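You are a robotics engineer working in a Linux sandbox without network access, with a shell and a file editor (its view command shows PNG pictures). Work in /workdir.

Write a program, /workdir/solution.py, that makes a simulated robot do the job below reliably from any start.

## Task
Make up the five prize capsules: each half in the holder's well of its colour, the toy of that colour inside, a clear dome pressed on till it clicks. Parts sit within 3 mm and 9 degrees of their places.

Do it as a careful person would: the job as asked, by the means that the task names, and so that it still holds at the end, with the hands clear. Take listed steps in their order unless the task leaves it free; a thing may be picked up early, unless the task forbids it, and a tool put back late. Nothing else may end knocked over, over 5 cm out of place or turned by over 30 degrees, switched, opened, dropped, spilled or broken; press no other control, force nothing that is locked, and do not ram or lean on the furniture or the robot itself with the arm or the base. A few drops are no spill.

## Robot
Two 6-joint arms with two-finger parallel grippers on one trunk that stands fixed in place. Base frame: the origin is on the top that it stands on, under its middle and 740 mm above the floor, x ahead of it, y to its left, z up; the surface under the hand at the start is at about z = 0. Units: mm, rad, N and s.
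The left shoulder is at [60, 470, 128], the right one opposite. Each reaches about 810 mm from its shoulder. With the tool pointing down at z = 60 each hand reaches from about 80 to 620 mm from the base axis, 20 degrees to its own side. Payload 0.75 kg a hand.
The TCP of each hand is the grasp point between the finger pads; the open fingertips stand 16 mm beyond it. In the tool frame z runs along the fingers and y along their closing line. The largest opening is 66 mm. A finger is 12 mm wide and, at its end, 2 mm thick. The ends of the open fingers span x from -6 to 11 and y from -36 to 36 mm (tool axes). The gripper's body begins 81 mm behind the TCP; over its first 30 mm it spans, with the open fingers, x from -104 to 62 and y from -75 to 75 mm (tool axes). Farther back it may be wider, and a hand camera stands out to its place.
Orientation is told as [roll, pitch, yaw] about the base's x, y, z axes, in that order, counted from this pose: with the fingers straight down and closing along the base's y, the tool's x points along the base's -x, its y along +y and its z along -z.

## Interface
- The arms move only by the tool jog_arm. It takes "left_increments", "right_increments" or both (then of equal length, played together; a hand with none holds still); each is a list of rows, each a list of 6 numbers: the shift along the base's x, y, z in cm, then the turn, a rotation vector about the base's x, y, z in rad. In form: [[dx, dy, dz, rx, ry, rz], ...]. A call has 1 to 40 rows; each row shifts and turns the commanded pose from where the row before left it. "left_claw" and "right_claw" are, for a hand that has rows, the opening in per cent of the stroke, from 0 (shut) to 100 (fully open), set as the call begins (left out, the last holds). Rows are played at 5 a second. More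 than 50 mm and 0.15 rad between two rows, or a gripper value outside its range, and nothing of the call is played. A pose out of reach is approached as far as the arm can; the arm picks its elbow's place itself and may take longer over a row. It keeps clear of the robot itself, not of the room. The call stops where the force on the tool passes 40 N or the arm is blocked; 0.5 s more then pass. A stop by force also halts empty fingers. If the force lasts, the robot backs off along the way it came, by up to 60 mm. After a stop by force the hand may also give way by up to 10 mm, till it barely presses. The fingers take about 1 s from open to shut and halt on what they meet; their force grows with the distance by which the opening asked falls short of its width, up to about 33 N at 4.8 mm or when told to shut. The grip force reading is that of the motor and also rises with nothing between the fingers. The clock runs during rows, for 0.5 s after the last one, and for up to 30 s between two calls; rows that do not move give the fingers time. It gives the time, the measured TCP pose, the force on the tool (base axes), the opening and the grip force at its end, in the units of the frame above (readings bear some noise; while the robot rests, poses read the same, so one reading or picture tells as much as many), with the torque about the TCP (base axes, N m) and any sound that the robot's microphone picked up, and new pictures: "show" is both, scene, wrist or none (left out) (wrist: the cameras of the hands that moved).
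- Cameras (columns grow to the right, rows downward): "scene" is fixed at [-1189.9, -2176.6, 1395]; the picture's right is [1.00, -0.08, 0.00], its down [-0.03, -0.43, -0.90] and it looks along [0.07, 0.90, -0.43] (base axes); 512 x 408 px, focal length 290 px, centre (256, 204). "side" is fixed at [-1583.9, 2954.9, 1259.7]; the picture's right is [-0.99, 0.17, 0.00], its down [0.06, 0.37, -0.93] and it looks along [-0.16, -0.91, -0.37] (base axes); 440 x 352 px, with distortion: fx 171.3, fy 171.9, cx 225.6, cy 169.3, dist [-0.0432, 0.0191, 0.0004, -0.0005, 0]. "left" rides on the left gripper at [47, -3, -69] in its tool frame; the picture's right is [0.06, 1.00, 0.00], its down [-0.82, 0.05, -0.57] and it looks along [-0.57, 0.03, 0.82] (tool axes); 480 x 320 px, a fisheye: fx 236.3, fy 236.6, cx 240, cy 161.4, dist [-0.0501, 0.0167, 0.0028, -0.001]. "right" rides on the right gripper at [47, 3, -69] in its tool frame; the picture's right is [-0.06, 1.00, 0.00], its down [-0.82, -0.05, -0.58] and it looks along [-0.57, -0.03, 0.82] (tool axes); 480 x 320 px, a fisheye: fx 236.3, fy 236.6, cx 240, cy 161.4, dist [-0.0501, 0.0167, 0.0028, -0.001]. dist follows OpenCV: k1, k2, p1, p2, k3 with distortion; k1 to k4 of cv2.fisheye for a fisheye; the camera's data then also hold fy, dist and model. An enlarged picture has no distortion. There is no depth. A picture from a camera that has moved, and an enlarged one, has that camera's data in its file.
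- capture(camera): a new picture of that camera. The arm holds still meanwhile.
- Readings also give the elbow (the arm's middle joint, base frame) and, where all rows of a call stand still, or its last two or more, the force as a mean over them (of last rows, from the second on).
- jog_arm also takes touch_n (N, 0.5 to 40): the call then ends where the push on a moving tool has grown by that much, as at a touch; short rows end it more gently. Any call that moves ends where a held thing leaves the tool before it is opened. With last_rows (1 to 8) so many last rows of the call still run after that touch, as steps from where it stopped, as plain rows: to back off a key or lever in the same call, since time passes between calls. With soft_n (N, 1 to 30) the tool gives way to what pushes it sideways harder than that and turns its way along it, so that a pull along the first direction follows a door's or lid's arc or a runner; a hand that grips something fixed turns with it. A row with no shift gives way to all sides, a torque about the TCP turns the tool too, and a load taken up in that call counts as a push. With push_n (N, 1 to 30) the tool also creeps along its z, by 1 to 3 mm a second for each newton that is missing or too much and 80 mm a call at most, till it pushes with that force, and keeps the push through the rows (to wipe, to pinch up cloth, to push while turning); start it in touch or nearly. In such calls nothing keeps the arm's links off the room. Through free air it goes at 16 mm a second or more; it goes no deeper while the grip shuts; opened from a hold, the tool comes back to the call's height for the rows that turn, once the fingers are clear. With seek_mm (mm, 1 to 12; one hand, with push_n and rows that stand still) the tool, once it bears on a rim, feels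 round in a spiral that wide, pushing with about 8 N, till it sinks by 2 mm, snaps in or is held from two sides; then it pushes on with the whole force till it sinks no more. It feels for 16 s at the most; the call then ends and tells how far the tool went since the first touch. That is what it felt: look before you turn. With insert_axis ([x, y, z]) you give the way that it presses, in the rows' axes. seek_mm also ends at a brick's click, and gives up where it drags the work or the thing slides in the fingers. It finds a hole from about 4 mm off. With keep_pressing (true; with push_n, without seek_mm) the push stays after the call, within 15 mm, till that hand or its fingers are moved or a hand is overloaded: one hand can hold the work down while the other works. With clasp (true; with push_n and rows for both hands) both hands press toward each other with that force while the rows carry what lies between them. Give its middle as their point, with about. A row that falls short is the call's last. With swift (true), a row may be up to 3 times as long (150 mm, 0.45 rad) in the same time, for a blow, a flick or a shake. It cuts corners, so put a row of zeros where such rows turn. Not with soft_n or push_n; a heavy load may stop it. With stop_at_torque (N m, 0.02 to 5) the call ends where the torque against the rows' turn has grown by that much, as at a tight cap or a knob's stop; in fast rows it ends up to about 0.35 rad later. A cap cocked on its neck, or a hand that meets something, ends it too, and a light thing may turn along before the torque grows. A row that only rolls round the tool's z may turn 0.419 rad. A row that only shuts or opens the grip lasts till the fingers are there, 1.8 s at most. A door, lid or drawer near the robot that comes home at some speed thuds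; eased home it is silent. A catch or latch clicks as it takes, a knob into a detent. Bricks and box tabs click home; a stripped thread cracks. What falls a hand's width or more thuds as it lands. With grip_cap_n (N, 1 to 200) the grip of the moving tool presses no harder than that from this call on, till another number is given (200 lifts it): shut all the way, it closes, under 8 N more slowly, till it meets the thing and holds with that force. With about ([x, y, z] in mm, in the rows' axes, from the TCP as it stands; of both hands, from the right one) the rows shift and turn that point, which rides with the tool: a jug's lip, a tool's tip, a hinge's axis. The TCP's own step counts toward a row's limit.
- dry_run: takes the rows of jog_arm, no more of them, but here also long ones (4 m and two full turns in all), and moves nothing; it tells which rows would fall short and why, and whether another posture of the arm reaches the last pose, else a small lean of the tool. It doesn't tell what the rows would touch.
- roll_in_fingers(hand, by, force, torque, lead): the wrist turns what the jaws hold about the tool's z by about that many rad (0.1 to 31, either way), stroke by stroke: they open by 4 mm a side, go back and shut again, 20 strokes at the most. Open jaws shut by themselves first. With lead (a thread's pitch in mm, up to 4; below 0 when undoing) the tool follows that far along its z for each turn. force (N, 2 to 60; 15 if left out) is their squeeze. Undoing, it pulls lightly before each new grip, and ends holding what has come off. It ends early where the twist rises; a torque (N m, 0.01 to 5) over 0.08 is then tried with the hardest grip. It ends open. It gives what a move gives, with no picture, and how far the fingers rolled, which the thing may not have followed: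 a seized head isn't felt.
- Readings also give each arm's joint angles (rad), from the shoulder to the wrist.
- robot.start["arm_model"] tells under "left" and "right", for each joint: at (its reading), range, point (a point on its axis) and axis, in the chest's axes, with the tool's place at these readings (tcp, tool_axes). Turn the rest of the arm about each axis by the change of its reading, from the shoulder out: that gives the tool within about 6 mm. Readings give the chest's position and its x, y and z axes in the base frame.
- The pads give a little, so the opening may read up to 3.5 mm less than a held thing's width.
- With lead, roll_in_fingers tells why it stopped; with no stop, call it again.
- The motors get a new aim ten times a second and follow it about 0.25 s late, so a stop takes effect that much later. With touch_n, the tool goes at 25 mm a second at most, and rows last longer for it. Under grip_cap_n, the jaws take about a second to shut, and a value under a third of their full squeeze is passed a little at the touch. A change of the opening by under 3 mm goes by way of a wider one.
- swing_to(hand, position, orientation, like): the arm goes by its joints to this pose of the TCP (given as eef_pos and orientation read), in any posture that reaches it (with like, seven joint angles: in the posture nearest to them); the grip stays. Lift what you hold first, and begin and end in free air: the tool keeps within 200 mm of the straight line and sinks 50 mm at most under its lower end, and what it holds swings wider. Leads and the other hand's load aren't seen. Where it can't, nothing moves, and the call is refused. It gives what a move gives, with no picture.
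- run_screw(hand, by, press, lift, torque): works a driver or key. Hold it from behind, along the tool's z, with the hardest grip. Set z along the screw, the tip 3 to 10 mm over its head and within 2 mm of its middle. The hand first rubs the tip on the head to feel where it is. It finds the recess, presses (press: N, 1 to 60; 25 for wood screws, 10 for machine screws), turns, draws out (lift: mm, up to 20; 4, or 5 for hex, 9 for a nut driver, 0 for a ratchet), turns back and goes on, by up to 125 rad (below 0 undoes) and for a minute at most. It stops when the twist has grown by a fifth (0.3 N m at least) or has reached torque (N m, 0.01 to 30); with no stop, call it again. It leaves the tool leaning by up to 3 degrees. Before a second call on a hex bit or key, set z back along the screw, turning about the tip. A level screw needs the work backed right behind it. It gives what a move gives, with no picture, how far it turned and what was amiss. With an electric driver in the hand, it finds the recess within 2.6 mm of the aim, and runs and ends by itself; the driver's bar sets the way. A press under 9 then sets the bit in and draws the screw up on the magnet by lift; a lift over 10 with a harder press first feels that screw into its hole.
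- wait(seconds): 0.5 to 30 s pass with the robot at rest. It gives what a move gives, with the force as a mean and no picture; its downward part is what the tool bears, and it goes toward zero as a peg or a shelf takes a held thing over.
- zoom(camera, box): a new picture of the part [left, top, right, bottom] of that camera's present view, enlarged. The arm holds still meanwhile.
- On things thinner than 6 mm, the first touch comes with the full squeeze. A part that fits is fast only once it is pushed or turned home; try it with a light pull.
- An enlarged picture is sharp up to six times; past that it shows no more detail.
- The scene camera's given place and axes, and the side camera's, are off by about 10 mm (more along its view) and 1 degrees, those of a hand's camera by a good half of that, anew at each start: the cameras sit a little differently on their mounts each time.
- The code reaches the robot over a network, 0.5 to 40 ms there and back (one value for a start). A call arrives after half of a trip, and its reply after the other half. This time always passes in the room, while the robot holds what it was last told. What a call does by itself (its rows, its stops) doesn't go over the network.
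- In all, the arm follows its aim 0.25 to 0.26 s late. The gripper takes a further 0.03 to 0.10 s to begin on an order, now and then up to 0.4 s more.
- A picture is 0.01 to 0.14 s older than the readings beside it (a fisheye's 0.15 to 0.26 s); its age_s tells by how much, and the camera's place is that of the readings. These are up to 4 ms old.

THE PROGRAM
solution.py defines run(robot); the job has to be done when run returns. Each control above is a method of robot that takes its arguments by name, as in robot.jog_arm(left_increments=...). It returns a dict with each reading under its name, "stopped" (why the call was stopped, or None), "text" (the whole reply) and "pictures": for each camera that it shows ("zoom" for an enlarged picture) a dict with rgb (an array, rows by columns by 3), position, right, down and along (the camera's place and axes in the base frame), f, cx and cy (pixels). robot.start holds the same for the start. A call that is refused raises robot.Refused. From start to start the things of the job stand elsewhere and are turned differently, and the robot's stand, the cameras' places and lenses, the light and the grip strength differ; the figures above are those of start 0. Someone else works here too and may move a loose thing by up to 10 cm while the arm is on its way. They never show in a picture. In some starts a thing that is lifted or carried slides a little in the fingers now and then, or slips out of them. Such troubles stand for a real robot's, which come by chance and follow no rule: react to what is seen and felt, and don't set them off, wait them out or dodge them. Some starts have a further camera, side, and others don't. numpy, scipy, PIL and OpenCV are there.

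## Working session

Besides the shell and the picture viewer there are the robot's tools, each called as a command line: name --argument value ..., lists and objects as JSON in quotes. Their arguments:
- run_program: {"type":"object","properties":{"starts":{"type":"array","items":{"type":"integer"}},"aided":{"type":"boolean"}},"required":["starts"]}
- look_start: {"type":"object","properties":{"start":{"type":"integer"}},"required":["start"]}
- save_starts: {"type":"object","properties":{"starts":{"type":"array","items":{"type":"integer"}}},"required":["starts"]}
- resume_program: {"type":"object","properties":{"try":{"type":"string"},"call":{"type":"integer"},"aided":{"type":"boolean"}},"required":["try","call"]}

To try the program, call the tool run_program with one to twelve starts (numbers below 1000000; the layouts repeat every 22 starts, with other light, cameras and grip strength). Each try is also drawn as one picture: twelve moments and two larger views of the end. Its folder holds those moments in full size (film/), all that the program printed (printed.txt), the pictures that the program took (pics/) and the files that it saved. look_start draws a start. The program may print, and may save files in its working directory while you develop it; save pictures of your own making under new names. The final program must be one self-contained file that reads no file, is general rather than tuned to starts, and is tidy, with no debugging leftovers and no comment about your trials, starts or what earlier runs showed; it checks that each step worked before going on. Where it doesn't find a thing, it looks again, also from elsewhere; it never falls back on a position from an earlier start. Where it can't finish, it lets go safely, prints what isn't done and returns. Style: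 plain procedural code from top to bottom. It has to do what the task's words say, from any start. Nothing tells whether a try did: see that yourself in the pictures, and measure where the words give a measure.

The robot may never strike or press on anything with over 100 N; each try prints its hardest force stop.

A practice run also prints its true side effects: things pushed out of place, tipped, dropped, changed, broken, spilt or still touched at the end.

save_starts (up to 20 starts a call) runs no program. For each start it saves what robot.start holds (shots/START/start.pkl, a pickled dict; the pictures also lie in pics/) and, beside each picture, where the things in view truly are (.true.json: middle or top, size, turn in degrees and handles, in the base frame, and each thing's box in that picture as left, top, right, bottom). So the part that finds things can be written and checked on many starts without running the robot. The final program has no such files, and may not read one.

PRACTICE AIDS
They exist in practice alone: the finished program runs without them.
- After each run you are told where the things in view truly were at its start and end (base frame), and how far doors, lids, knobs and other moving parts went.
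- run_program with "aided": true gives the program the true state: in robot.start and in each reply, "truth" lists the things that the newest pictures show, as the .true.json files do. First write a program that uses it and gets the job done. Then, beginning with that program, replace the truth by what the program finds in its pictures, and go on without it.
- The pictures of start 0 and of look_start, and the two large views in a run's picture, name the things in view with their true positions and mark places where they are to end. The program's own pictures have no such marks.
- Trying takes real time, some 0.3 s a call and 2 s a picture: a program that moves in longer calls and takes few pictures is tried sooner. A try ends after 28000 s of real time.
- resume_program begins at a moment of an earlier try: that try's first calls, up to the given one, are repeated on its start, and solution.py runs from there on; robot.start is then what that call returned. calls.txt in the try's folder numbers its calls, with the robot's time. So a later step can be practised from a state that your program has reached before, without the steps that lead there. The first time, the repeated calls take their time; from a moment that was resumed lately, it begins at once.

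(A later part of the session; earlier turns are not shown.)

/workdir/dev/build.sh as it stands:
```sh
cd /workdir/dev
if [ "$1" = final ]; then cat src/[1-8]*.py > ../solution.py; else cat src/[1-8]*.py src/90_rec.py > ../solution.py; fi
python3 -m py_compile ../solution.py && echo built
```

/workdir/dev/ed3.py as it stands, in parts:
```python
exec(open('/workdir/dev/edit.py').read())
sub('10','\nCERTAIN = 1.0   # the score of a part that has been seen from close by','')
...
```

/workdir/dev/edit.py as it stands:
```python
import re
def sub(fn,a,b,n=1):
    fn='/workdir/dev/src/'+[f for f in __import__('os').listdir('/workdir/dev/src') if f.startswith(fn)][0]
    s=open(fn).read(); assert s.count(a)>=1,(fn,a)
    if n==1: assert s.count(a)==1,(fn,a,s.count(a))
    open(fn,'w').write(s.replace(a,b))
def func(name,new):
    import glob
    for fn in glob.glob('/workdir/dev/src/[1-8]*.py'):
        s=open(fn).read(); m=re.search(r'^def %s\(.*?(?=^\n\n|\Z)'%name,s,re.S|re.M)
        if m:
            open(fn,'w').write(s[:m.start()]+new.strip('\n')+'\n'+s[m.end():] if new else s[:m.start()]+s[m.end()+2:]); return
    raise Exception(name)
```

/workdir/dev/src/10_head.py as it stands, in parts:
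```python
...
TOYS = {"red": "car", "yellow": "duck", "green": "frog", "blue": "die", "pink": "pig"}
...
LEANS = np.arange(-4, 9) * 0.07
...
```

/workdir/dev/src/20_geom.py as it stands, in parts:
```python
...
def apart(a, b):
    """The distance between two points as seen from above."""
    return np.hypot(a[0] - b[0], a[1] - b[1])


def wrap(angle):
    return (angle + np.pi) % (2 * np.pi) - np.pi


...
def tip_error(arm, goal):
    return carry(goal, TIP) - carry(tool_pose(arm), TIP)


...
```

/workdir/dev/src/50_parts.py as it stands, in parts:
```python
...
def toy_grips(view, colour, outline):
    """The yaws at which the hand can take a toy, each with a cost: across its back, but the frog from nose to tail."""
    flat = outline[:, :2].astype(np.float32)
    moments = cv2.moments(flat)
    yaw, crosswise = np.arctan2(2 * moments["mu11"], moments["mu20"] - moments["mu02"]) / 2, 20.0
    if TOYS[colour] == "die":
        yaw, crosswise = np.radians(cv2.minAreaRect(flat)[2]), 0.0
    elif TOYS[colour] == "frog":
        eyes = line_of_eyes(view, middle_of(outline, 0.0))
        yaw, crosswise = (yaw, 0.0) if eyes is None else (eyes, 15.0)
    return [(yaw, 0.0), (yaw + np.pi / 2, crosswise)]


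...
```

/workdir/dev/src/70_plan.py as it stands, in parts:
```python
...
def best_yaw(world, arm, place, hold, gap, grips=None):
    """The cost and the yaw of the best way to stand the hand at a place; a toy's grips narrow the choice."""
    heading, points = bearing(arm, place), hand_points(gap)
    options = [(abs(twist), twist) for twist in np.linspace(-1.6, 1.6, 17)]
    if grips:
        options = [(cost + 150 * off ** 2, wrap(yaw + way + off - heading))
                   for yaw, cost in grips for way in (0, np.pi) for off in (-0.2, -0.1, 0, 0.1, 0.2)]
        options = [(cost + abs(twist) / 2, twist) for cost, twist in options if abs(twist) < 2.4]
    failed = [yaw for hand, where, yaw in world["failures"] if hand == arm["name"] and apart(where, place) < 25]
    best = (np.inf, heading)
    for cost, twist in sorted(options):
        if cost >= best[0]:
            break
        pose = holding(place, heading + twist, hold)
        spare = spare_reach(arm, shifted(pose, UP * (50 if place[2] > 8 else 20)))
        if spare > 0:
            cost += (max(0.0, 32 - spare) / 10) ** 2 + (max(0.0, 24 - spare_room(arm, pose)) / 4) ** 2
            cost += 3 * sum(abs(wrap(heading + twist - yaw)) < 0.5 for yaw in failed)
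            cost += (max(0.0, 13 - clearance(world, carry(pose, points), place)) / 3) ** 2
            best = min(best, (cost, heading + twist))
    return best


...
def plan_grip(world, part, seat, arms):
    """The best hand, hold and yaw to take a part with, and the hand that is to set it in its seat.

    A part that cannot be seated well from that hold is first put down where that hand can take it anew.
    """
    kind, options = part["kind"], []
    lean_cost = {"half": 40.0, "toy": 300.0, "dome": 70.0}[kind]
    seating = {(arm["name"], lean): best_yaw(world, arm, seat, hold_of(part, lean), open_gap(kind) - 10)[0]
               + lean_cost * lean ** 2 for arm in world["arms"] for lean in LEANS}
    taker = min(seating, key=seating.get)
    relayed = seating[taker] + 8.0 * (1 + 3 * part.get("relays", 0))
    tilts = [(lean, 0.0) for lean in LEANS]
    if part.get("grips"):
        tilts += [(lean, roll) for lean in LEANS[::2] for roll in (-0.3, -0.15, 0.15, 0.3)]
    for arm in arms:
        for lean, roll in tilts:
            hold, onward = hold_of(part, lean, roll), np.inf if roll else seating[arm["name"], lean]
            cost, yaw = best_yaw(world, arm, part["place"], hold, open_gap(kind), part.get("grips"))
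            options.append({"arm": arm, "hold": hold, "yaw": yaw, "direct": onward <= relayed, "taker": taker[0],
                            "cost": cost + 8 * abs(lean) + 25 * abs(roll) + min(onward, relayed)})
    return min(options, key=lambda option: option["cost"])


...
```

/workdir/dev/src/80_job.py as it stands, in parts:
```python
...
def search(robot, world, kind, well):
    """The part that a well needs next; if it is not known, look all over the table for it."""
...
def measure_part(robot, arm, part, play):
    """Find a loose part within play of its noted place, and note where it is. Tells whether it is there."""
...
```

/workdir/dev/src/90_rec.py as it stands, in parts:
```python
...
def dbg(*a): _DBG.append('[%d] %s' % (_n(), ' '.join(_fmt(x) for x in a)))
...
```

```bash
cd /workdir/dev && python3 - <<'EOF'
import glob,collections
R=collections.defaultdict(list)
for f in glob.glob('../runs/020_*/dbg.txt'):
    for l in open(f):
        w=l.split()
        if len(w)>6 and w[1]=='TRIAL':
            c,lean,roll,off,res,gap=w[2],float(w[3]),abs(float(w[4])),float(w[5]),w[6],float(w[7])
            R[c,lean].append((roll,round(off,1),res,gap))
for k in sorted(R):
    print(k,' '.join('%s%s'%('r%.2f'%r if r else 'o%.1f'%o, ':%d'%g if res=='ok' else ':'+res) for r,o,res,g in sorted(R[k])))
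EOF
grep -h follow_hints ../runs/020_*/dbg.txt | awk '{print $1,$4}' | sort -t[ -k2 -n | head -8 | tr '\n' ' '
```

```text
('blue', 0.28) o0.0:18 o0.0:18 o0.0:18 o0.0:18 o0.0:18 o0.4:23 o0.4:23 o0.4:23 o0.8:25 o1.2:18 o1.2:23 o1.2:23 o1.3:18 o1.6:18 o1.6:18 r0.15:18 r0.15:18 r0.15:19 r0.30:18 r0.30:20 r0.30:21
('blue', 0.53) o0.0:18 o0.4:18 o0.8:notready o0.8:25 o0.8:25 o0.8:25 o0.8:25 o0.8:25 r0.15:notready r0.15:notready r0.15:18 r0.15:18 r0.15:18 r0.15:18 r0.15:18 r0.30:notready r0.30:18 r0.30:18 r0.30:18 r0.30:20 r0.30:21
('green', 0.28) o0.0:21 o0.4:LOST o0.4:LOST o0.4:22 o0.4:23 o0.4:24 o0.4:24 o0.8:LOST o0.8:LOST o0.8:23 o0.8:24 o0.8:24 o0.8:24 o1.2:LOST o1.2:LOST o1.2:19 o1.2:19 o1.2:20 o1.2:20 o1.2:20 o1.2:21 o1.3:19 o1.6:LOST o1.6:LOST o1.6:19 o1.6:19 o1.6:19 o1.6:19 o1.6:20 o1.6:21 o1.6:21 r0.15:LOST r0.15:LOST r0.15:20 r0.15:21 r0.15:21 r0.15:21 r0.30:LOST r0.30:LOST r0.30:LOST r0.30:LOST r0.30:LOST r0.30:LOST r0.30:LOST r0.30:LOST r0.30:LOST r0.30:LOST r0.30:21
('green', 0.53) o0.4:notready o0.4:notready o0.4:21 o0.7:notready o0.8:MISS o0.8:notready o0.8:15 o0.8:15 o0.8:22 o0.8:24 o0.8:24 o0.8:25 o0.8:25 o0.9:23 o0.9:23 o0.9:23 o1.1:LOST o1.1:19 o1.1:21 o1.1:21 o1.1:21 o1.2:notready o1.2:18 o1.2:18 o1.2:19 o1.2:19 o1.2:19 o1.2:20 o1.2:20 o1.2:20 o1.2:20 o1.2:20 o1.2:20 o1.2:20 o1.2:21 o1.2:21 o1.2:21 o1.2:21 o1.2:21 o1.2:21 o1.2:21 o1.3:notready o1.6:19 o1.6:21 r0.15:LOST r0.15:LOST r0.15:20 r0.15:20 r0.15:20 r0.15:21 r0.15:21 r0.15:21 r0.15:21 r0.15:21 r0.15:21 r0.15:21 r0.15:21 r0.15:21 r0.15:21 r0.15:notready r0.15:21 r0.30:LOST r0.30:LOST r0.30:LOST r0.30:MISS r0.30:MISS r0.30:MISS r0.30:MISS r0.30:MISS r0.30:notready r0.30:notready r0.30:21 r0.30:LOST
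('pink', 0.28) o0.0:15 o0.4:15 o0.4:15 o0.8:14 o1.6:25 o1.6:25 r0.15:15 r0.15:15 r0.15:15 r0.15:15 r0.15:15 r0.30:14 r0.30:14
('pink', 0.53) o0.0:14 o0.4:15 o0.4:15 o0.4:15 o0.4:15 o0.4:15 o0.4:15 o0.8:LOST o0.8:14 o0.8:15 o0.8:15 o1.2:24 o1.2:24 o1.2:25 o1.6:LOST o1.6:notready r0.15:14 r0.15:14 r0.15:14 r0.15:15 r0.15:15 r0.15:15 r0.30:13 r0.30:14 r0.30:14 r0.30:15 r0.30:15 r0.30:15
('red', 0.28) o0.0:14 o0.0:15 o0.4:15 o0.4:15 o0.8:29 r0.15:15 r0.15:15 r0.15:15 r0.30:14 r0.30:14 r0.30:15 r0.30:15
('red', 0.53) o0.0:15 o0.0:15 o0.0:15 o0.4:15 o0.4:15 o0.4:15 o0.8:LOST o0.8:15 o0.8:29 o0.8:29 o0.8:29 o1.2:31 o1.2:31 o1.2:31 o1.2:31 o1.6:28 r0.15:14 r0.15:14 r0.15:14 r0.15:15 r0.15:15 r0.15:15 r0.15:16 r0.30:15 r0.30:15 r0.30:15 r0.30:15 r0.30:15
('yellow', 0.28) o0.0:16 o0.0:17 o0.5:17 o0.8:18 o1.2:19 o1.2:27 r0.15:14 r0.15:16 r0.15:16 r0.30:LOST r0.30:15 r0.30:16 r0.30:16 r0.30:16 r0.30:16
('yellow', 0.53) o0.4:notready o0.4:17 o0.8:notready o0.8:notready o0.8:18 o0.8:18 o0.9:notready o1.2:notready o1.2:notready o1.3:MISS o1.3:notready o1.5:notready o1.6:notready o1.6:notready r0.15:notready r0.15:notready r0.15:16 r0.15:16 r0.30:notready r0.30:notready r0.30:notready r0.30:14 r0.30:14 r0.30:14 r0.30:14 r0.30:15 r0.30:16
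[78] 5 [78] 5 [78] 5 [78] 5 [78] 5 [78] 5 [80] 5 [80] 5 
```

```bash
cd /workdir/dev && python3 - <<'EOF'
import glob,re,numpy as np
for f in sorted(glob.glob('../runs/020_*/dbg.txt')):
    ls=open(f).read().split('\n')
    for k,l in enumerate(ls):
        if 'notready' in l:
            j=max(i for i in range(k) if 'visit_part' in ls[i])
            p0=re.search(r'True (\[.*?\])',ls[j-1])[1]
            print(f[13:21],l.split()[0],' '.join(l.split()[2:5]),p0,' | '.join(re.sub(r'\(\(.*','',x.split('] ',1)[1])[:48] for x in ls[j+1:k-1]))
EOF
```

```text
tart1/db [89] green 0.53 0.15 [479.4,-150.8,0.] settle -> [-0.,1.,-0.9] spare 31 | measure_part -> True [483.9,-155.3,-0.] 
tart1/db [112] green 0.53 0.00 [478.6,-152.9,0.] settle -> [-0.3,-1.1,-0.8] spare 167 | measure_part -> True [474.8,-157.2,0.] Traceback (most recent call last):
  File "<stdin>", line 8, in <module>
  File "<stdin>", line 8, in <genexpr>
IndexError: list index out of range
```

```bash
cd /workdir/dev && python3 - <<'EOF'
import glob,re,numpy as np
for f in sorted(glob.glob('../runs/020_*/dbg.txt')):
    ls=open(f).read().split('\n')
    for k,l in enumerate(ls):
        if 'notready' in l:
            j=max(i for i in range(k) if 'visit_part' in ls[i])
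            p0=re.search(r'True (\[.*?\])',ls[j-1])[1]
            print(f[17:20],l.split()[0],' '.join(l.split()[2:5]),p0,' | '.join(re.sub(r'\(\(.*','',x.split('] ',1)[-1]).replace('measure_part -> ','').replace('settle -> ','')[:32] for x in ls[j+1:k-1]))
EOF
```

```text
1/d [89] green 0.53 0.15 [479.4,-150.8,0.] [-0.,1.,-0.9] spare 31 | True [483.9,-155.3,-0.] 
1/d [112] green 0.53 0.00 [478.6,-152.9,0.] [-0.3,-1.1,-0.8] spare 167 | True [474.8,-157.2,0.] 
1/d [212] yellow 0.53 0.30 [91.7,-260.2,0.]    SHORT P[96.1,-263.7,25.9]tilt | chest position: [0.1, -0.0, 128. | chest axes: [[1.0, 0.0, 0.0], [0 |    SHORT P[96.1,-263.7,25.9]tilt | chest position: [0.1, -0.0, 128. | chest axes: [[1.0, 0.0, 0.0], [0 |    SHORT P[96.1,-263.7,25.9]tilt | chest position: [0.1, -0.0, 128. | chest axes: [[1.0, 0.0, 0.0], [0 |    SHORT P[96.1,-263.7,25.9]tilt | chest position: [0.1, -0.0, 128. | chest axes: [[1.0, 0.0, 0.0], [0 |    SHORT P[96.1,-263.7,25.9]tilt | chest position: [0.1, -0.0, 128. | chest axes: [[1.0, 0.0, 0.0], [0 | [-6.3,14.7,-24.2] spare 443
1/d [222] yellow 0.53 0.00 [91.6,-259.9,0.] [0.7,-0.3,0.2] spare 291 | True [86.1,-264.4,0.] 
1/d [232] yellow 0.53 0.00 [91.4,-260.2,0.] [0.5,0.3,-1.5] spare 297 | True [94.9,-266.4,0.] 
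1/d [241] yellow 0.53 0.00 [91.7,-259.9,0.] [-0.,-0.2,-1.2] spare 356 | True [98.4,-262.5,-0.] 
1/d [631] blue 0.53 0.30 [431.8,271.2,0.] [0.3,0.2,0.5] spare 217 | True [428.4,264.7,0.] 
1/d [675] blue 0.53 -0.15 [433.5,270.3,0.] [0.7,-0.5,-0.2] spare 208 | True [437.,276.,-0.] 
12/ [90] green 0.53 0.00 [381.,-270.6,0.] [0.8,0.6,-1.] spare 155 | True [386.6,-273.7,0.] 
12/ [118] green 0.53 0.00 [378.6,-266.6,0.] [-0.5,0.7,0.9] spare 201 | True [374.7,-261.3,0.] 
12/ [128] green 0.53 -0.30 [378.5,-266.4,0.] [-0.3,0.8,-1.8] spare 99 | True [381.4,-260.9,0.] 
12/ [187] yellow 0.53 0.30 [268.7,-154.7,0.] [-0.4,-0.,0.3] spare 298 | True [275.4,-154.7,0.] 
12/ [455] green 0.53 0.00 [379.6,-251.7,0.] [0.,0.6,1.3] spare 203 | True [383.2,-256.8,0.] 
15/ [152] green 0.53 0.00 [407.8,-214.1,0.] [-0.1,0.1,-0.1] spare 77 | True [416.3,-215.1,0.] 
15/ [194] yellow 0.53 0.00 [154.,-54.7,0.] [-0.3,0.9,-1.3] spare 148 | True [161.4,-56.2,-0.] 
15/ [203] yellow 0.53 0.00 [153.5,-54.6,0.] [-0.7,0.4,0.4] spare 192 | True [150.7,-48.1,0.] 
15/ [215] yellow 0.53 0.00 [153.9,-54.6,0.] [0.7,0.9,0.7] spare 100 | True [160.2,-59.,0.] 
15/ [224] yellow 0.53 0.30 [153.6,-54.9,0.] [-0.8,0.3,-0.9] spare 277 | True [159.8,-49.6,0.] 
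15/ [253] yellow 0.53 0.00 [152.7,-55.3,0.] [0.5,-0.4,0.3] spare 256 | True [152.,-48.9,0.] 
3/d [215] yellow 0.53 0.15 [384.4,-53.1,0.] [-0.2,1.,1.7] spare 106 | True [383.8,-46.7,0.] 
6/d [93] green 0.53 0.30 [297.5,-395.8,0.] [0.2,-0.6,0.3] spare 267 | True [301.7,-399.7,0.] 
6/d [759] blue 0.53 0.15 [475.9,107.7,0.] [0.5,0.2,0.3] spare 26 | True [471.1,104.1,0.] 
6/d [870] green 0.53 0.00 [334.3,-442.7,0.] [0.2,-0.8,-1.] spare 232 | True [339.3,-438.9,0.] 
7/d [232] yellow 0.53 -0.15 [381.1,155.3,0.] [0.1,1.,-1.] spare 245 | True [386.9,149.7,0.] 
7/d [241] yellow 0.53 0.00 [380.8,155.5,0.] [-0.1,-0.4,0.5] spare 152 | True [377.1,146.9,0.] 
7/d [291] yellow 0.53 0.00 [383.2,158.3,0.] [0.9,1.,0.4] spare 99 | True [376.9,153.2,0.] 
7/d [300] yellow 0.53 0.00 [383.5,158.5,0.] [0.3,-0.5,-1.9] spare 223 | True [385.7,151.1,0.] 
7/d [378] pink 0.53 0.00 [411.2,-172.6,0.] [-0.9,0.6,0.9] spare 148 | True [408.2,-165.1,0.] 
7/d [740] blue 0.53 0.00 [314.6,69.2,0.] [1.,-0.2,0.7] spare 124 | True [319.4,74.,-0.] 
```

```bash
cd /workdir/dev && cat > ed4.py <<'EOF'
exec(open('/workdir/dev/edit.py').read())
sub('70','''        options = [(cost + 150 * off ** 2, wrap(yaw + way + off - heading))
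                   for yaw, cost in grips for way in (0, np.pi) for off in (-0.2, -0.1, 0, 0.1, 0.2)]''',
'''        options = [(cost + 100 * off ** 2, wrap(yaw + way + off - heading))
                   for yaw, cost in grips for way in (0, np.pi) for off in (-0.4, -0.2, -0.1, 0, 0.1, 0.2, 0.4)]''')
sub('70','''        tilts += [(lean, roll) for lean in LEANS[::2] for roll in (-0.3, -0.15, 0.15, 0.3)]
''','''        tilts += [(lean, roll) for lean in LEANS[::2] for roll in (-0.3, -0.15, 0.15, 0.3)]
    roll_cost = 100.0 if TOYS.get(part["colour"]) == "frog" else 25.0   # it is too flat for a finger held high
''')
sub('70','''            options.append({"arm": arm, "hold": hold, "yaw": yaw, "direct": onward <= relayed, "taker": taker[0],
                            "cost": cost + 8 * abs(lean) + 25 * abs(roll) + min(onward, relayed)})''',
'''            cost += 8 * abs(lean) + roll_cost * abs(roll) + min(onward, relayed)
            options.append({"cost": cost, "arm": arm, "hold": hold, "lean": lean, "yaw": yaw,
                            "direct": onward <= relayed, "taker": taker[0]})''')
sub('50','moments["mu20"] - moments["mu02"]) / 2, 20.0','moments["mu20"] - moments["mu02"]) / 2, 30.0')
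sub('50','(eyes, 15.0)','(eyes, 7.0)')
sub('80','''        ready = np.linalg.norm(tip_error(arm, grip)) < 5 and measure_part(robot, arm, part, 5.0) \\
            and apart(part["place"], place) < (6 if kind == "toy" else 3)''',
'''        ready = np.linalg.norm(tip_error(arm, grip)) < 5 and measure_part(robot, arm, part, 5.0) \\
            and apart(part["place"], place) < (6 + 10 * abs(plan["lean"]) if kind == "toy" else 3)''')
EOF
python3 ed4.py; sh build.sh
```

```text
built
```

run_program --starts '[27,35,36,37,38,39,40,41,42,43,44,31]' --aided true

```text
start 27: the program ran to its end; ended at 770 s after 583 calls; force stops 0; side effects: none; picture: runs/021_start27/film.png
truly, at the start (base frame, mm): capsule holder middle [341.0, -13.0, 14.0], turned 93.0 degrees; capsule half middle [141.0, -199.0, 16.0], turned 131.0 degrees; toy car middle [454.0, -171.0, 9.0], turned -84.0 degrees; capsule half middle [313.0, -291.0, 16.0], turned -46.0 degrees; toy duck middle [520.0, 95.0, 11.0], turned -173.0 degrees; capsule half middle [484.0, 274.0, 16.0], turned -114.0 degrees; toy frog middle [554.0, -12.0, 9.0], turned -105.0 degrees; capsule half middle [448.0, 62.0, 16.0], turned -64.0 degrees; toy die middle [251.0, 233.0, 10.0], turned -14.0 degrees; capsule half middle [279.0, 416.0, 16.0], turned 172.0 degrees; toy pig middle [506.0, -243.0, 10.0], turned -29.0 degrees; capsule dome middle [216.0, 53.0, 13.0], turned -94.0 degrees; capsule dome middle [423.0, -350.0, 13.0], turned -67.0 degrees; capsule dome middle [431.0, -234.0, 13.0], turned 97.0 degrees; capsule dome middle [408.0, 384.0, 13.0], turned -7.0 degrees; capsule dome middle [179.0, 170.0, 13.0], turned 133.0 degrees
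truly, at the end (base frame, mm): capsule holder middle [341.0, -13.0, 14.0], turned 93.0 degrees; capsule half middle [348.0, -145.0, 28.0], turned 106.0 degrees; toy car middle [347.0, -144.0, 25.0], turned -132.0 degrees; capsule half middle [345.0, -80.0, 28.0], turned -27.0 degrees; toy duck middle [346.0, -81.0, 27.0], turned 51.0 degrees; capsule half middle [340.0, -12.0, 28.0], turned -146.0 degrees; toy frog middle [341.0, -11.0, 25.0], turned -29.0 degrees; capsule half middle [336.0, 54.0, 28.0], turned -77.0 degrees; toy die middle [335.0, 54.0, 26.0], turned -61.0 degrees; capsule half middle [333.0, 119.0, 28.0], turned 138.0 degrees; toy pig middle [335.0, 115.0, 26.0], turned 127.0 degrees; capsule dome middle [340.0, -12.0, 51.0], turned -111.0 degrees; capsule dome middle [348.0, -145.0, 51.0], turned -37.0 degrees; capsule dome middle [345.0, -80.0, 51.0], turned 119.0 degrees; capsule dome middle [333.0, 119.0, 51.0], turned -44.0 degrees; capsule dome middle [336.0, 54.0, 51.0], turned 145.0 degrees

start 35: the program ran to its end; ended at 808 s after 583 calls; force stops 0; side effects: none; picture: runs/021_start35/film.png
truly, at the start (base frame, mm): capsule holder middle [266.0, 106.0, 14.0], turned -90.0 degrees; toy car middle [521.0, 398.0, 9.0], turned -175.0 degrees; capsule half middle [431.0, -122.0, 16.0], turned -123.0 degrees; capsule half middle [406.0, 201.0, 16.0], turned -5.0 degrees; toy frog middle [509.0, 205.0, 9.0], turned 66.0 degrees; capsule half middle [377.0, 23.0, 16.0], turned 128.0 degrees; toy die middle [328.0, 336.0, 10.0], turned -70.0 degrees; capsule half middle [178.0, 358.0, 16.0], turned -8.0 degrees; toy pig middle [152.0, 64.0, 10.0], turned -110.0 degrees; capsule dome middle [217.0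, -258.0, 13.0], turned 118.0 degrees; capsule dome middle [356.0, -158.0, 13.0], turned 4.0 degrees; capsule dome middle [403.0, -274.0, 13.0], turned 73.0 degrees; capsule dome middle [287.0, 478.0, 13.0], turned -23.0 degrees; leaflet middle [655.0, 78.0, 133.0], turned -91.0 degrees
truly, at the end (base frame, mm): capsule holder middle [266.0, 106.0, 14.0], turned -90.0 degrees; toy car middle [267.0, 238.0, 25.0], turned 136.0 degrees; capsule half middle [266.0, 171.0, 28.0], turned -66.0 degrees; capsule half middle [266.0, 105.0, 28.0], turned -27.0 degrees; toy frog middle [261.0, 100.0, 25.0], turned 135.0 degrees; capsule half middle [266.0, 40.0, 28.0], turned 119.0 degrees; toy die middle [267.0, 40.0, 26.0], turned -64.0 degrees; capsule half middle [266.0, -26.0, 28.0], turned -34.0 degrees; toy pig middle [267.0, -24.0, 23.0], turned 121.0 degrees; capsule dome middle [266.0, 40.0, 51.0], turned 132.0 degrees; capsule dome middle [266.0, 105.0, 51.0], turned 0.0 degrees; capsule dome middle [266.0, -26.0, 51.0], turned 177.0 degrees; capsule dome middle [267.0, 239.0, 51.0], turned -72.0 degrees

start 36: the program ran to its end; ended at 887 s after 657 calls; force stops 0; side effects: none; picture: runs/021_start36/film.png
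truly, at the start (base frame, mm): capsule holder middle [278.0, 74.0, 14.0], turned -93.0 degrees; capsule half middle [475.0, -48.0, 16.0], turned -57.0 degrees; toy car middle [375.0, 69.0, 9.0], turned 7.0 degrees; capsule half middle [375.0, -333.0, 16.0], turned 1.0 degrees; capsule half middle [139.0, 355.0, 16.0], turned 49.0 degrees; toy frog middle [391.0, -99.0, 9.0], turned -88.0 degrees; capsule half middle [103.0, 183.0, 16.0], turned 81.0 degrees; toy die middle [380.0, -45.0, 10.0], turned 47.0 degrees; capsule half middle [344.0, 381.0, 16.0], turned 107.0 degrees; toy pig middle [166.0, 111.0, 10.0], turned -165.0 degrees; capsule dome middle [505.0, -207.0, 13.0], turned -16.0 degrees; capsule dome middle [175.0, -105.0, 13.0], turned 10.0 degrees; capsule dome middle [429.0, 422.0, 13.0], turned -177.0 degrees; capsule dome middle [394.0, 300.0, 13.0], turned 69.0 degrees; leaflet middle [669.0, 70.0, 133.0], turned -90.0 degrees
truly, at the end (base frame, mm): capsule holder middle [278.0, 74.0, 14.0], turned -93.0 degrees; capsule half middle [285.0, 206.0, 28.0], turned 7.0 degrees; toy car middle [286.0, 206.0, 25.0], turned -49.0 degrees; capsule half middle [280.0, 141.0, 28.0], turned 85.0 degrees; capsule half middle [277.0, 74.0, 28.0], turned 42.0 degrees; toy frog middle [278.0, 73.0, 25.0], turned 29.0 degrees; capsule half middle [275.0, 8.0, 28.0], turned 96.0 degrees; toy die middle [276.0, 7.0, 26.0], turned 64.0 degrees; capsule half middle [270.0, -57.0, 28.0], turned 57.0 degrees; toy pig middle [271.0, -53.0, 26.0], turned -71.0 degrees; capsule dome middle [270.0, -57.0, 51.0], turned 39.0 degrees; capsule dome middle [277.0, 74.0, 51.0], turned -7.0 degrees; capsule dome middle [275.0, 8.0, 51.0], turned 129.0 degrees; capsule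 dome middle [285.0, 206.0, 51.0], turned 96.0 degrees; capsule dome middle [280.0, 141.0, 51.0], turned 38.0 degrees

start 37: the program ran to its end; ended at 749 s after 557 calls; force stops 0; side effects: none; picture: runs/021_start37/film.png
truly, at the start (base frame, mm): capsule holder middle [275.0, 34.0, 14.0], turned -81.0 degrees; capsule half middle [162.0, -288.0, 16.0], turned -86.0 degrees; toy car middle [439.0, 160.0, 9.0], turned -127.0 degrees; capsule half middle [306.0, -236.0, 16.0], turned -5.0 degrees; toy duck middle [155.0, -59.0, 11.0], turned 32.0 degrees; capsule half middle [312.0, 508.0, 16.0], turned -134.0 degrees; toy frog middle [415.0, -224.0, 9.0], turned -31.0 degrees; capsule half middle [392.0, -29.0, 16.0], turned 168.0 degrees; toy die middle [141.0, 63.0, 10.0], turned -68.0 degrees; capsule half middle [530.0, 384.0, 16.0], turned 149.0 degrees; toy pig middle [127.0, 229.0, 10.0], turned 75.0 degrees; capsule dome middle [472.0, -46.0, 13.0], turned -127.0 degrees; capsule dome middle [356.0, -338.0, 13.0], turned -98.0 degrees; capsule dome middle [437.0, -145.0, 13.0], turned -154.0 degrees; capsule dome middle [379.0, 361.0, 13.0], turned -46.0 degrees; capsule dome middle [442.0, 74.0, 13.0], turned 114.0 degrees
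truly, at the end (base frame, mm): capsule holder middle [275.0, 34.0, 14.0], turned -81.0 degrees; capsule half middle [255.0, 165.0, 28.0], turned -131.0 degrees; toy car middle [254.0, 165.0, 25.0], turned -55.0 degrees; capsule half middle [265.0, 99.0, 28.0], turned 20.0 degrees; toy duck middle [265.0, 97.0, 27.0], turned 117.0 degrees; capsule half middle [275.0, 33.0, 28.0], turned 156.0 degrees; toy frog middle [274.0, 34.0, 25.0], turned -23.0 degrees; capsule half middle [285.0, -32.0, 28.0], turned -176.0 degrees; toy die middle [285.0, -31.0, 26.0], turned -113.0 degrees; capsule half middle [295.0, -97.0, 28.0], turned 92.0 degrees; toy pig middle [294.0, -98.0, 26.0], turned 56.0 degrees; capsule dome middle [275.0, 33.0, 51.0], turned -106.0 degrees; capsule dome middle [295.0, -97.0, 51.0], turned -65.0 degrees; capsule dome middle [285.0, -32.0, 51.0], turned -132.0 degrees; capsule dome middle [255.0, 165.0, 51.0], turned -86.0 degrees; capsule dome middle [265.0, 99.0, 51.0], turned 99.0 degrees

start 38: the program ran to its end; ended at 726 s after 553 calls; force stops 0; side effects: none; picture: runs/021_start38/film.png
truly, at the start (base frame, mm): capsule holder middle [318.0, 77.0, 14.0], turned 86.0 degrees; capsule half middle [187.0, -126.0, 16.0], turned -110.0 degrees; toy car middle [545.0, -154.0, 9.0], turned 99.0 degrees; capsule half middle [531.0, -218.0, 16.0], turned -160.0 degrees; toy duck middle [427.0, 290.0, 11.0], turned 140.0 degrees; capsule half middle [444.0, 165.0, 16.0], turned -83.0 degrees; toy frog middle [542.0, 232.0, 9.0], turned -133.0 degrees; capsule half middle [161.0, 292.0, 16.0], turned 96.0 degrees; toy die middle [431.0, 77.0, 10.0], turned -97.0 degrees; capsule half middle [495.0, 352.0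, 16.0], turned 0.0 degrees; toy pig middle [164.0, 104.0, 10.0], turned -104.0 degrees; capsule dome middle [220.0, -274.0, 13.0], turned 16.0 degrees; capsule dome middle [349.0, -191.0, 13.0], turned 50.0 degrees; capsule dome middle [434.0, -78.0, 13.0], turned -85.0 degrees; capsule dome middle [371.0, 490.0, 13.0], turned 148.0 degrees; capsule dome middle [289.0, 319.0, 13.0], turned 70.0 degrees
truly, at the end (base frame, mm): capsule holder middle [318.0, 77.0, 14.0], turned 86.0 degrees; capsule half middle [311.0, -56.0, 28.0], turned -119.0 degrees; toy car middle [311.0, -55.0, 25.0], turned -121.0 degrees; capsule half middle [313.0, 10.0, 28.0], turned -124.0 degrees; toy duck middle [311.0, 8.0, 27.0], turned 121.0 degrees; capsule half middle [318.0, 77.0, 28.0], turned -103.0 degrees; toy frog middle [317.0, 75.0, 25.0], turned -148.0 degrees; capsule half middle [322.0, 143.0, 28.0], turned 108.0 degrees; toy die middle [321.0, 142.0, 26.0], turned -141.0 degrees; capsule half middle [326.0, 209.0, 28.0], turned -35.0 degrees; toy pig middle [324.0, 209.0, 26.0], turned -48.0 degrees; capsule dome middle [311.0, -56.0, 51.0], turned 58.0 degrees; capsule dome middle [313.0, 10.0, 51.0], turned 68.0 degrees; capsule dome middle [318.0, 77.0, 51.0], turned -40.0 degrees; capsule dome middle [326.0, 209.0, 51.0], turned 99.0 degrees; capsule dome middle [322.0, 143.0, 51.0], turned 51.0 degrees

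start 39: the program ran to its end; ended at 860 s after 649 calls; force stops 0; side effects: none; picture: runs/021_start39/film.png
truly, at the start (base frame, mm): capsule holder middle [239.0, 44.0, 14.0], turned 90.0 degrees; capsule half middle [112.0, -307.0, 16.0], turned -6.0 degrees; toy car middle [360.0, -196.0, 9.0], turned 52.0 degrees; capsule half middle [239.0, -277.0, 16.0], turned 178.0 degrees; capsule half middle [393.0, 132.0, 16.0], turned 175.0 degrees; toy frog middle [533.0, 70.0, 9.0], turned 34.0 degrees; capsule half middle [344.0, 387.0, 16.0], turned -86.0 degrees; toy die middle [322.0, -246.0, 10.0], turned 66.0 degrees; capsule half middle [295.0, 305.0, 16.0], turned 31.0 degrees; capsule dome middle [352.0, 32.0, 13.0], turned 36.0 degrees; capsule dome middle [397.0, -107.0, 13.0], turned -124.0 degrees; capsule dome middle [500.0, -266.0, 13.0], turned -151.0 degrees; capsule dome middle [514.0, 184.0, 13.0], turned 176.0 degrees; capsule dome middle [525.0, -62.0, 13.0], turned 163.0 degrees; leaflet middle [681.0, -78.0, 133.0], turned -89.0 degrees
truly, at the end (base frame, mm): capsule holder middle [239.0, 44.0, 14.0], turned 90.0 degrees; capsule half middle [239.0, -88.0, 28.0], turned -12.0 degrees; toy car middle [238.0, -88.0, 25.0], turned 65.0 degrees; capsule half middle [239.0, -22.0, 28.0], turned -162.0 degrees; toy duck middle [240.0, -23.0, 27.0], turned 113.0 degrees; capsule half middle [240.0, 45.0, 28.0], turned 151.0 degrees; toy frog middle [242.0, 47.0, 25.0], turned -26.0 degrees; capsule half middle [239.0, 110.0, 28.0], turned -133.0 degrees; toy die middle [238.0, 111.0, 26.0], turned 116.0 degrees; capsule half middle [238.0, 176.0, 28.0], turned 8.0 degrees; toy pig middle [243.0, 174.0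, 26.0], turned -61.0 degrees; capsule dome middle [239.0, 110.0, 51.0], turned 28.0 degrees; capsule dome middle [239.0, -22.0, 51.0], turned -103.0 degrees; capsule dome middle [239.0, -88.0, 51.0], turned -111.0 degrees; capsule dome middle [238.0, 176.0, 51.0], turned 149.0 degrees

start 40: the program ran to its end; ended at 934 s after 693 calls; force stops 0; side effects: none; picture: runs/021_start40/film.png
truly, at the start (base frame, mm): capsule holder middle [357.0, 37.0, 14.0], turned -89.0 degrees; capsule half middle [480.0, -439.0, 16.0], turned 106.0 degrees; toy car middle [449.0, 183.0, 9.0], turned -145.0 degrees; capsule half middle [138.0, -196.0, 16.0], turned 1.0 degrees; toy duck middle [269.0, -219.0, 11.0], turned 154.0 degrees; capsule half middle [184.0, 114.0, 16.0], turned 56.0 degrees; toy frog middle [250.0, -163.0, 9.0], turned -164.0 degrees; capsule half middle [228.0, 299.0, 16.0], turned 136.0 degrees; toy die middle [488.0, 21.0, 10.0], turned 111.0 degrees; capsule half middle [374.0, 308.0, 16.0], turned -3.0 degrees; toy pig middle [161.0, 4.0, 10.0], turned 170.0 degrees; capsule dome middle [391.0, -430.0, 13.0], turned -160.0 degrees; capsule dome middle [490.0, -44.0, 13.0], turned 8.0 degrees; capsule dome middle [444.0, -267.0, 13.0], turned -161.0 degrees; capsule dome middle [265.0, 419.0, 13.0], turned -81.0 degrees; capsule dome middle [468.0, 99.0, 13.0], turned 43.0 degrees
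truly, at the end (base frame, mm): capsule holder middle [357.0, 37.0, 14.0], turned -89.0 degrees; capsule half middle [353.0, 170.0, 28.0], turned -167.0 degrees; toy car middle [353.0, 170.0, 25.0], turned 134.0 degrees; capsule half middle [355.0, 104.0, 28.0], turned 12.0 degrees; toy duck middle [355.0, 105.0, 27.0], turned -52.0 degrees; capsule half middle [357.0, 37.0, 28.0], turned 68.0 degrees; toy frog middle [357.0, 37.0, 25.0], turned -141.0 degrees; capsule half middle [358.0, -29.0, 28.0], turned 120.0 degrees; toy die middle [358.0, -30.0, 26.0], turned 53.0 degrees; capsule half middle [359.0, -96.0, 28.0], turned -61.0 degrees; toy pig middle [358.0, -100.0, 26.0], turned -126.0 degrees; capsule dome middle [359.0, -96.0, 51.0], turned -116.0 degrees; capsule dome middle [357.0, 37.0, 51.0], turned 58.0 degrees; capsule dome middle [358.0, -29.0, 51.0], turned -134.0 degrees; capsule dome middle [353.0, 170.0, 51.0], turned -112.0 degrees; capsule dome middle [355.0, 104.0, 51.0], turned 35.0 degrees

start 41: the program ran to its end; ended at 768 s after 579 calls; force stops 0; side effects: none; picture: runs/021_start41/film.png
truly, at the start (base frame, mm): capsule holder middle [315.0, 20.0, 14.0], turned -90.0 degrees; capsule half middle [144.0, -49.0, 16.0], turned -75.0 degrees; toy car middle [447.0, 306.0, 9.0], turned 70.0 degrees; capsule half middle [230.0, -228.0, 16.0], turned -47.0 degrees; toy duck middle [399.0, 34.0, 11.0], turned 166.0 degrees; capsule half middle [533.0, 395.0, 16.0], turned 49.0 degrees; toy frog middle [462.0, 153.0, 9.0], turned -39.0 degrees; capsule half middle [424.0, 235.0, 16.0], turned 90.0 degrees; toy die middle [447.0, -51.0, 10.0], turned -2.0 degrees; capsule half middle [263.0, 253.0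, 16.0], turned 67.0 degrees; toy pig middle [325.0, -242.0, 10.0], turned 130.0 degrees; capsule dome middle [584.0, -256.0, 13.0], turned 154.0 degrees; capsule dome middle [530.0, -37.0, 13.0], turned -72.0 degrees; capsule dome middle [529.0, -145.0, 13.0], turned 106.0 degrees; capsule dome middle [127.0, 99.0, 13.0], turned 126.0 degrees; capsule dome middle [540.0, 192.0, 13.0], turned -22.0 degrees
truly, at the end (base frame, mm): capsule holder middle [315.0, 20.0, 14.0], turned -90.0 degrees; capsule half middle [315.0, 153.0, 28.0], turned -45.0 degrees; toy car middle [316.0, 153.0, 25.0], turned 128.0 degrees; capsule half middle [315.0, 87.0, 28.0], turned -34.0 degrees; toy duck middle [313.0, 88.0, 27.0], turned 124.0 degrees; capsule half middle [314.0, 21.0, 28.0], turned 0.0 degrees; toy frog middle [314.0, 21.0, 25.0], turned -148.0 degrees; capsule half middle [314.0, -47.0, 28.0], turned 59.0 degrees; toy die middle [314.0, -48.0, 26.0], turned -32.0 degrees; capsule half middle [314.0, -112.0, 28.0], turned 22.0 degrees; toy pig middle [312.0, -113.0, 26.0], turned 22.0 degrees; capsule dome middle [314.0, -112.0, 51.0], turned -162.0 degrees; capsule dome middle [314.0, 21.0, 51.0], turned -29.0 degrees; capsule dome middle [314.0, -47.0, 51.0], turned 130.0 degrees; capsule dome middle [315.0, 87.0, 51.0], turned 149.0 degrees; capsule dome middle [315.0, 153.0, 51.0], turned -70.0 degrees

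start 42: the program ran to its end; ended at 972 s after 709 calls; force stops 0; side effects: none; picture: runs/021_start42/film.png
truly, at the start (base frame, mm): capsule holder middle [295.0, 110.0, 14.0], turned -90.0 degrees; capsule half middle [294.0, -280.0, 16.0], turned 86.0 degrees; toy car middle [479.0, 96.0, 9.0], turned -50.0 degrees; capsule half middle [400.0, -197.0, 16.0], turned -58.0 degrees; toy duck middle [312.0, -138.0, 11.0], turned 129.0 degrees; capsule half middle [415.0, 261.0, 16.0], turned -19.0 degrees; toy frog middle [246.0, -136.0, 9.0], turned -48.0 degrees; capsule half middle [410.0, 120.0, 16.0], turned 67.0 degrees; toy die middle [501.0, 156.0, 10.0], turned 156.0 degrees; capsule half middle [160.0, 218.0, 16.0], turned 21.0 degrees; toy pig middle [402.0, -113.0, 10.0], turned -123.0 degrees; capsule dome middle [378.0, -334.0, 13.0], turned -25.0 degrees; capsule dome middle [116.0, -290.0, 13.0], turned 49.0 degrees; capsule dome middle [486.0, -98.0, 13.0], turned -85.0 degrees; capsule dome middle [191.0, 306.0, 13.0], turned 92.0 degrees; capsule dome middle [357.0, 491.0, 13.0], turned -31.0 degrees
truly, at the end (base frame, mm): capsule holder middle [295.0, 110.0, 14.0], turned -90.0 degrees; capsule half middle [294.0, 242.0, 28.0], turned 155.0 degrees; toy car middle [294.0, 241.0, 25.0], turned -43.0 degrees; capsule half middle [295.0, 177.0, 28.0], turned 5.0 degrees; toy duck middle [296.0, 177.0, 27.0], turned 123.0 degrees; capsule half middle [295.0, 110.0, 28.0], turned -44.0 degrees; toy frog middle [295.0, 110.0, 25.0], turned 37.0 degrees; capsule half middle [295.0, 43.0, 28.0], turned 52.0 degrees; toy die middle [296.0, 42.0, 26.0], turned -148.0 degrees; capsule half middle [297.0, -21.0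, 28.0], turned 29.0 degrees; toy pig middle [295.0, -18.0, 26.0], turned -119.0 degrees; capsule dome middle [295.0, 43.0, 51.0], turned 17.0 degrees; capsule dome middle [295.0, 110.0, 51.0], turned 81.0 degrees; capsule dome middle [297.0, -21.0, 51.0], turned 61.0 degrees; capsule dome middle [294.0, 242.0, 51.0], turned -78.0 degrees

start 43: the program ran to its end; ended at 838 s after 630 calls; force stops 0; side effects: none; picture: runs/021_start43/film.png
truly, at the start (base frame, mm): capsule holder middle [297.0, -22.0, 14.0], turned -93.0 degrees; capsule half middle [307.0, -245.0, 16.0], turned -84.0 degrees; toy car middle [483.0, -60.0, 9.0], turned -180.0 degrees; capsule half middle [426.0, -137.0, 16.0], turned 40.0 degrees; toy duck middle [205.0, -29.0, 11.0], turned 20.0 degrees; capsule half middle [416.0, 50.0, 16.0], turned 131.0 degrees; toy frog middle [191.0, -133.0, 9.0], turned -92.0 degrees; capsule half middle [434.0, 412.0, 16.0], turned -165.0 degrees; capsule half middle [290.0, 300.0, 16.0], turned -133.0 degrees; toy pig middle [557.0, -122.0, 10.0], turned -25.0 degrees; capsule dome middle [238.0, -241.0, 13.0], turned -174.0 degrees; capsule dome middle [439.0, -378.0, 13.0], turned -141.0 degrees; capsule dome middle [334.0, -346.0, 13.0], turned -127.0 degrees; capsule dome middle [490.0, 206.0, 13.0], turned 179.0 degrees; capsule dome middle [485.0, 289.0, 13.0], turned 19.0 degrees; leaflet middle [709.0, -58.0, 133.0], turned -90.0 degrees
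truly, at the end (base frame, mm): capsule holder middle [297.0, -22.0, 14.0], turned -93.0 degrees; capsule half middle [303.0, 111.0, 28.0], turned -21.0 degrees; capsule half middle [299.0, 44.0, 28.0], turned 62.0 degrees; toy duck middle [300.0, 44.0, 27.0], turned -56.0 degrees; capsule half middle [296.0, -23.0, 28.0], turned 117.0 degrees; toy frog middle [297.0, -23.0, 25.0], turned -86.0 degrees; capsule half middle [293.0, -88.0, 28.0], turned 145.0 degrees; toy die middle [291.0, -89.0, 26.0], turned 158.0 degrees; capsule half middle [290.0, -153.0, 28.0], turned 159.0 degrees; toy pig middle [293.0, -151.0, 26.0], turned 49.0 degrees; capsule dome middle [296.0, -23.0, 51.0], turned -130.0 degrees; capsule dome middle [290.0, -153.0, 51.0], turned -98.0 degrees; capsule dome middle [293.0, -88.0, 51.0], turned -90.0 degrees; capsule dome middle [299.0, 44.0, 51.0], turned 151.0 degrees; capsule dome middle [303.0, 111.0, 51.0], turned -14.0 degrees

start 44: the program ran to its end; ended at 779 s after 585 calls; force stops 0; side effects: none; picture: runs/021_start44/film.png
truly, at the start (base frame, mm): capsule holder middle [317.0, 51.0, 14.0], turned -91.0 degrees; capsule half middle [414.0, -278.0, 16.0], turned -11.0 degrees; toy car middle [476.0, 255.0, 9.0], turned -117.0 degrees; capsule half middle [442.0, -43.0, 16.0], turned 50.0 degrees; toy duck middle [259.0, -158.0, 11.0], turned 98.0 degrees; toy frog middle [409.0, 38.0, 9.0], turned -46.0 degrees; capsule half middle [300.0, 426.0, 16.0], turned -7.0 degrees; toy die middle [527.0, 149.0, 10.0], turned 111.0 degrees; capsule half middle [225.0, 303.0, 16.0], turned -10.0 degrees; toy pig middle [280.0, -208.0, 10.0], turned 96.0 degrees; capsule dome middle [319.0, -293.0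, 13.0], turned 67.0 degrees; capsule dome middle [531.0, -104.0, 13.0], turned 146.0 degrees; capsule dome middle [495.0, -186.0, 13.0], turned -22.0 degrees; capsule dome middle [438.0, 458.0, 13.0], turned -170.0 degrees; capsule dome middle [474.0, 316.0, 13.0], turned -80.0 degrees; leaflet middle [693.0, -13.0, 133.0], turned -90.0 degrees
truly, at the end (base frame, mm): capsule holder middle [317.0, 51.0, 14.0], turned -91.0 degrees; capsule half middle [318.0, 183.0, 28.0], turned 60.0 degrees; toy car middle [319.0, 183.0, 25.0], turned -47.0 degrees; capsule half middle [318.0, 117.0, 28.0], turned 103.0 degrees; toy duck middle [318.0, 119.0, 27.0], turned 123.0 degrees; capsule half middle [317.0, 51.0, 28.0], turned -165.0 degrees; toy frog middle [318.0, 51.0, 25.0], turned 32.0 degrees; capsule half middle [315.0, -15.0, 28.0], turned -57.0 degrees; toy die middle [315.0, -17.0, 26.0], turned 117.0 degrees; capsule half middle [314.0, -82.0, 28.0], turned -32.0 degrees; toy pig middle [315.0, -80.0, 26.0], turned 52.0 degrees; capsule dome middle [314.0, -82.0, 51.0], turned 90.0 degrees; capsule dome middle [317.0, 51.0, 51.0], turned 163.0 degrees; capsule dome middle [315.0, -15.0, 51.0], turned 3.0 degrees; capsule dome middle [318.0, 117.0, 51.0], turned -113.0 degrees

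start 31: the program ran to its end; ended at 893 s after 650 calls; force stops 3, the hardest at 47 N; side effects: none; picture: runs/021_start31/film.png
truly, at the start (base frame, mm): capsule holder middle [280.0, -67.0, 14.0], turned -90.0 degrees; capsule half middle [108.0, -80.0, 16.0], turned -33.0 degrees; toy car middle [340.0, -333.0, 9.0], turned -87.0 degrees; toy duck middle [301.0, -280.0, 11.0], turned 108.0 degrees; capsule half middle [409.0, 203.0, 16.0], turned 119.0 degrees; toy frog middle [394.0, -88.0, 9.0], turned 172.0 degrees; capsule half middle [382.0, -4.0, 16.0], turned 30.0 degrees; toy die middle [271.0, 181.0, 10.0], turned 18.0 degrees; capsule half middle [135.0, 63.0, 16.0], turned -133.0 degrees; capsule dome middle [464.0, -148.0, 13.0], turned -107.0 degrees; capsule dome middle [604.0, -256.0, 13.0], turned -161.0 degrees; capsule dome middle [440.0, -223.0, 13.0], turned -85.0 degrees; capsule dome middle [368.0, 342.0, 13.0], turned -110.0 degrees; capsule dome middle [492.0, 212.0, 13.0], turned -176.0 degrees; leaflet middle [645.0, 36.0, 133.0], turned -90.0 degrees
truly, at the end (base frame, mm): capsule holder middle [280.0, -67.0, 14.0], turned -90.0 degrees; capsule half middle [279.0, 66.0, 28.0], turned -66.0 degrees; toy car middle [280.0, 66.0, 25.0], turned -103.0 degrees; capsule half middle [279.0, -1.0, 28.0], turned 78.0 degrees; toy duck middle [278.0, -2.0, 27.0], turned 68.0 degrees; capsule half middle [280.0, -66.0, 28.0], turned 90.0 degrees; toy frog middle [284.0, -68.0, 25.0], turned 148.0 degrees; capsule half middle [280.0, -134.0, 28.0], turned 29.0 degrees; toy die middle [280.0, -135.0, 26.0], turned -36.0 degrees; capsule half middle [281.0, -199.0, 28.0], turned -164.0 degrees; toy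 pig middle [281.0, -200.0, 26.0], turned -114.0 degrees; capsule dome middle [280.0, -66.0, 51.0], turned -84.0 degrees; capsule dome middle [281.0, -199.0, 51.0], turned -127.0 degrees; capsule dome middle [280.0, -134.0, 51.0], turned -61.0 degrees; capsule dome middle [279.0, 66.0, 51.0], turned 142.0 degrees; capsule dome middle [279.0, -1.0, 51.0], turned 173.0 degrees
```

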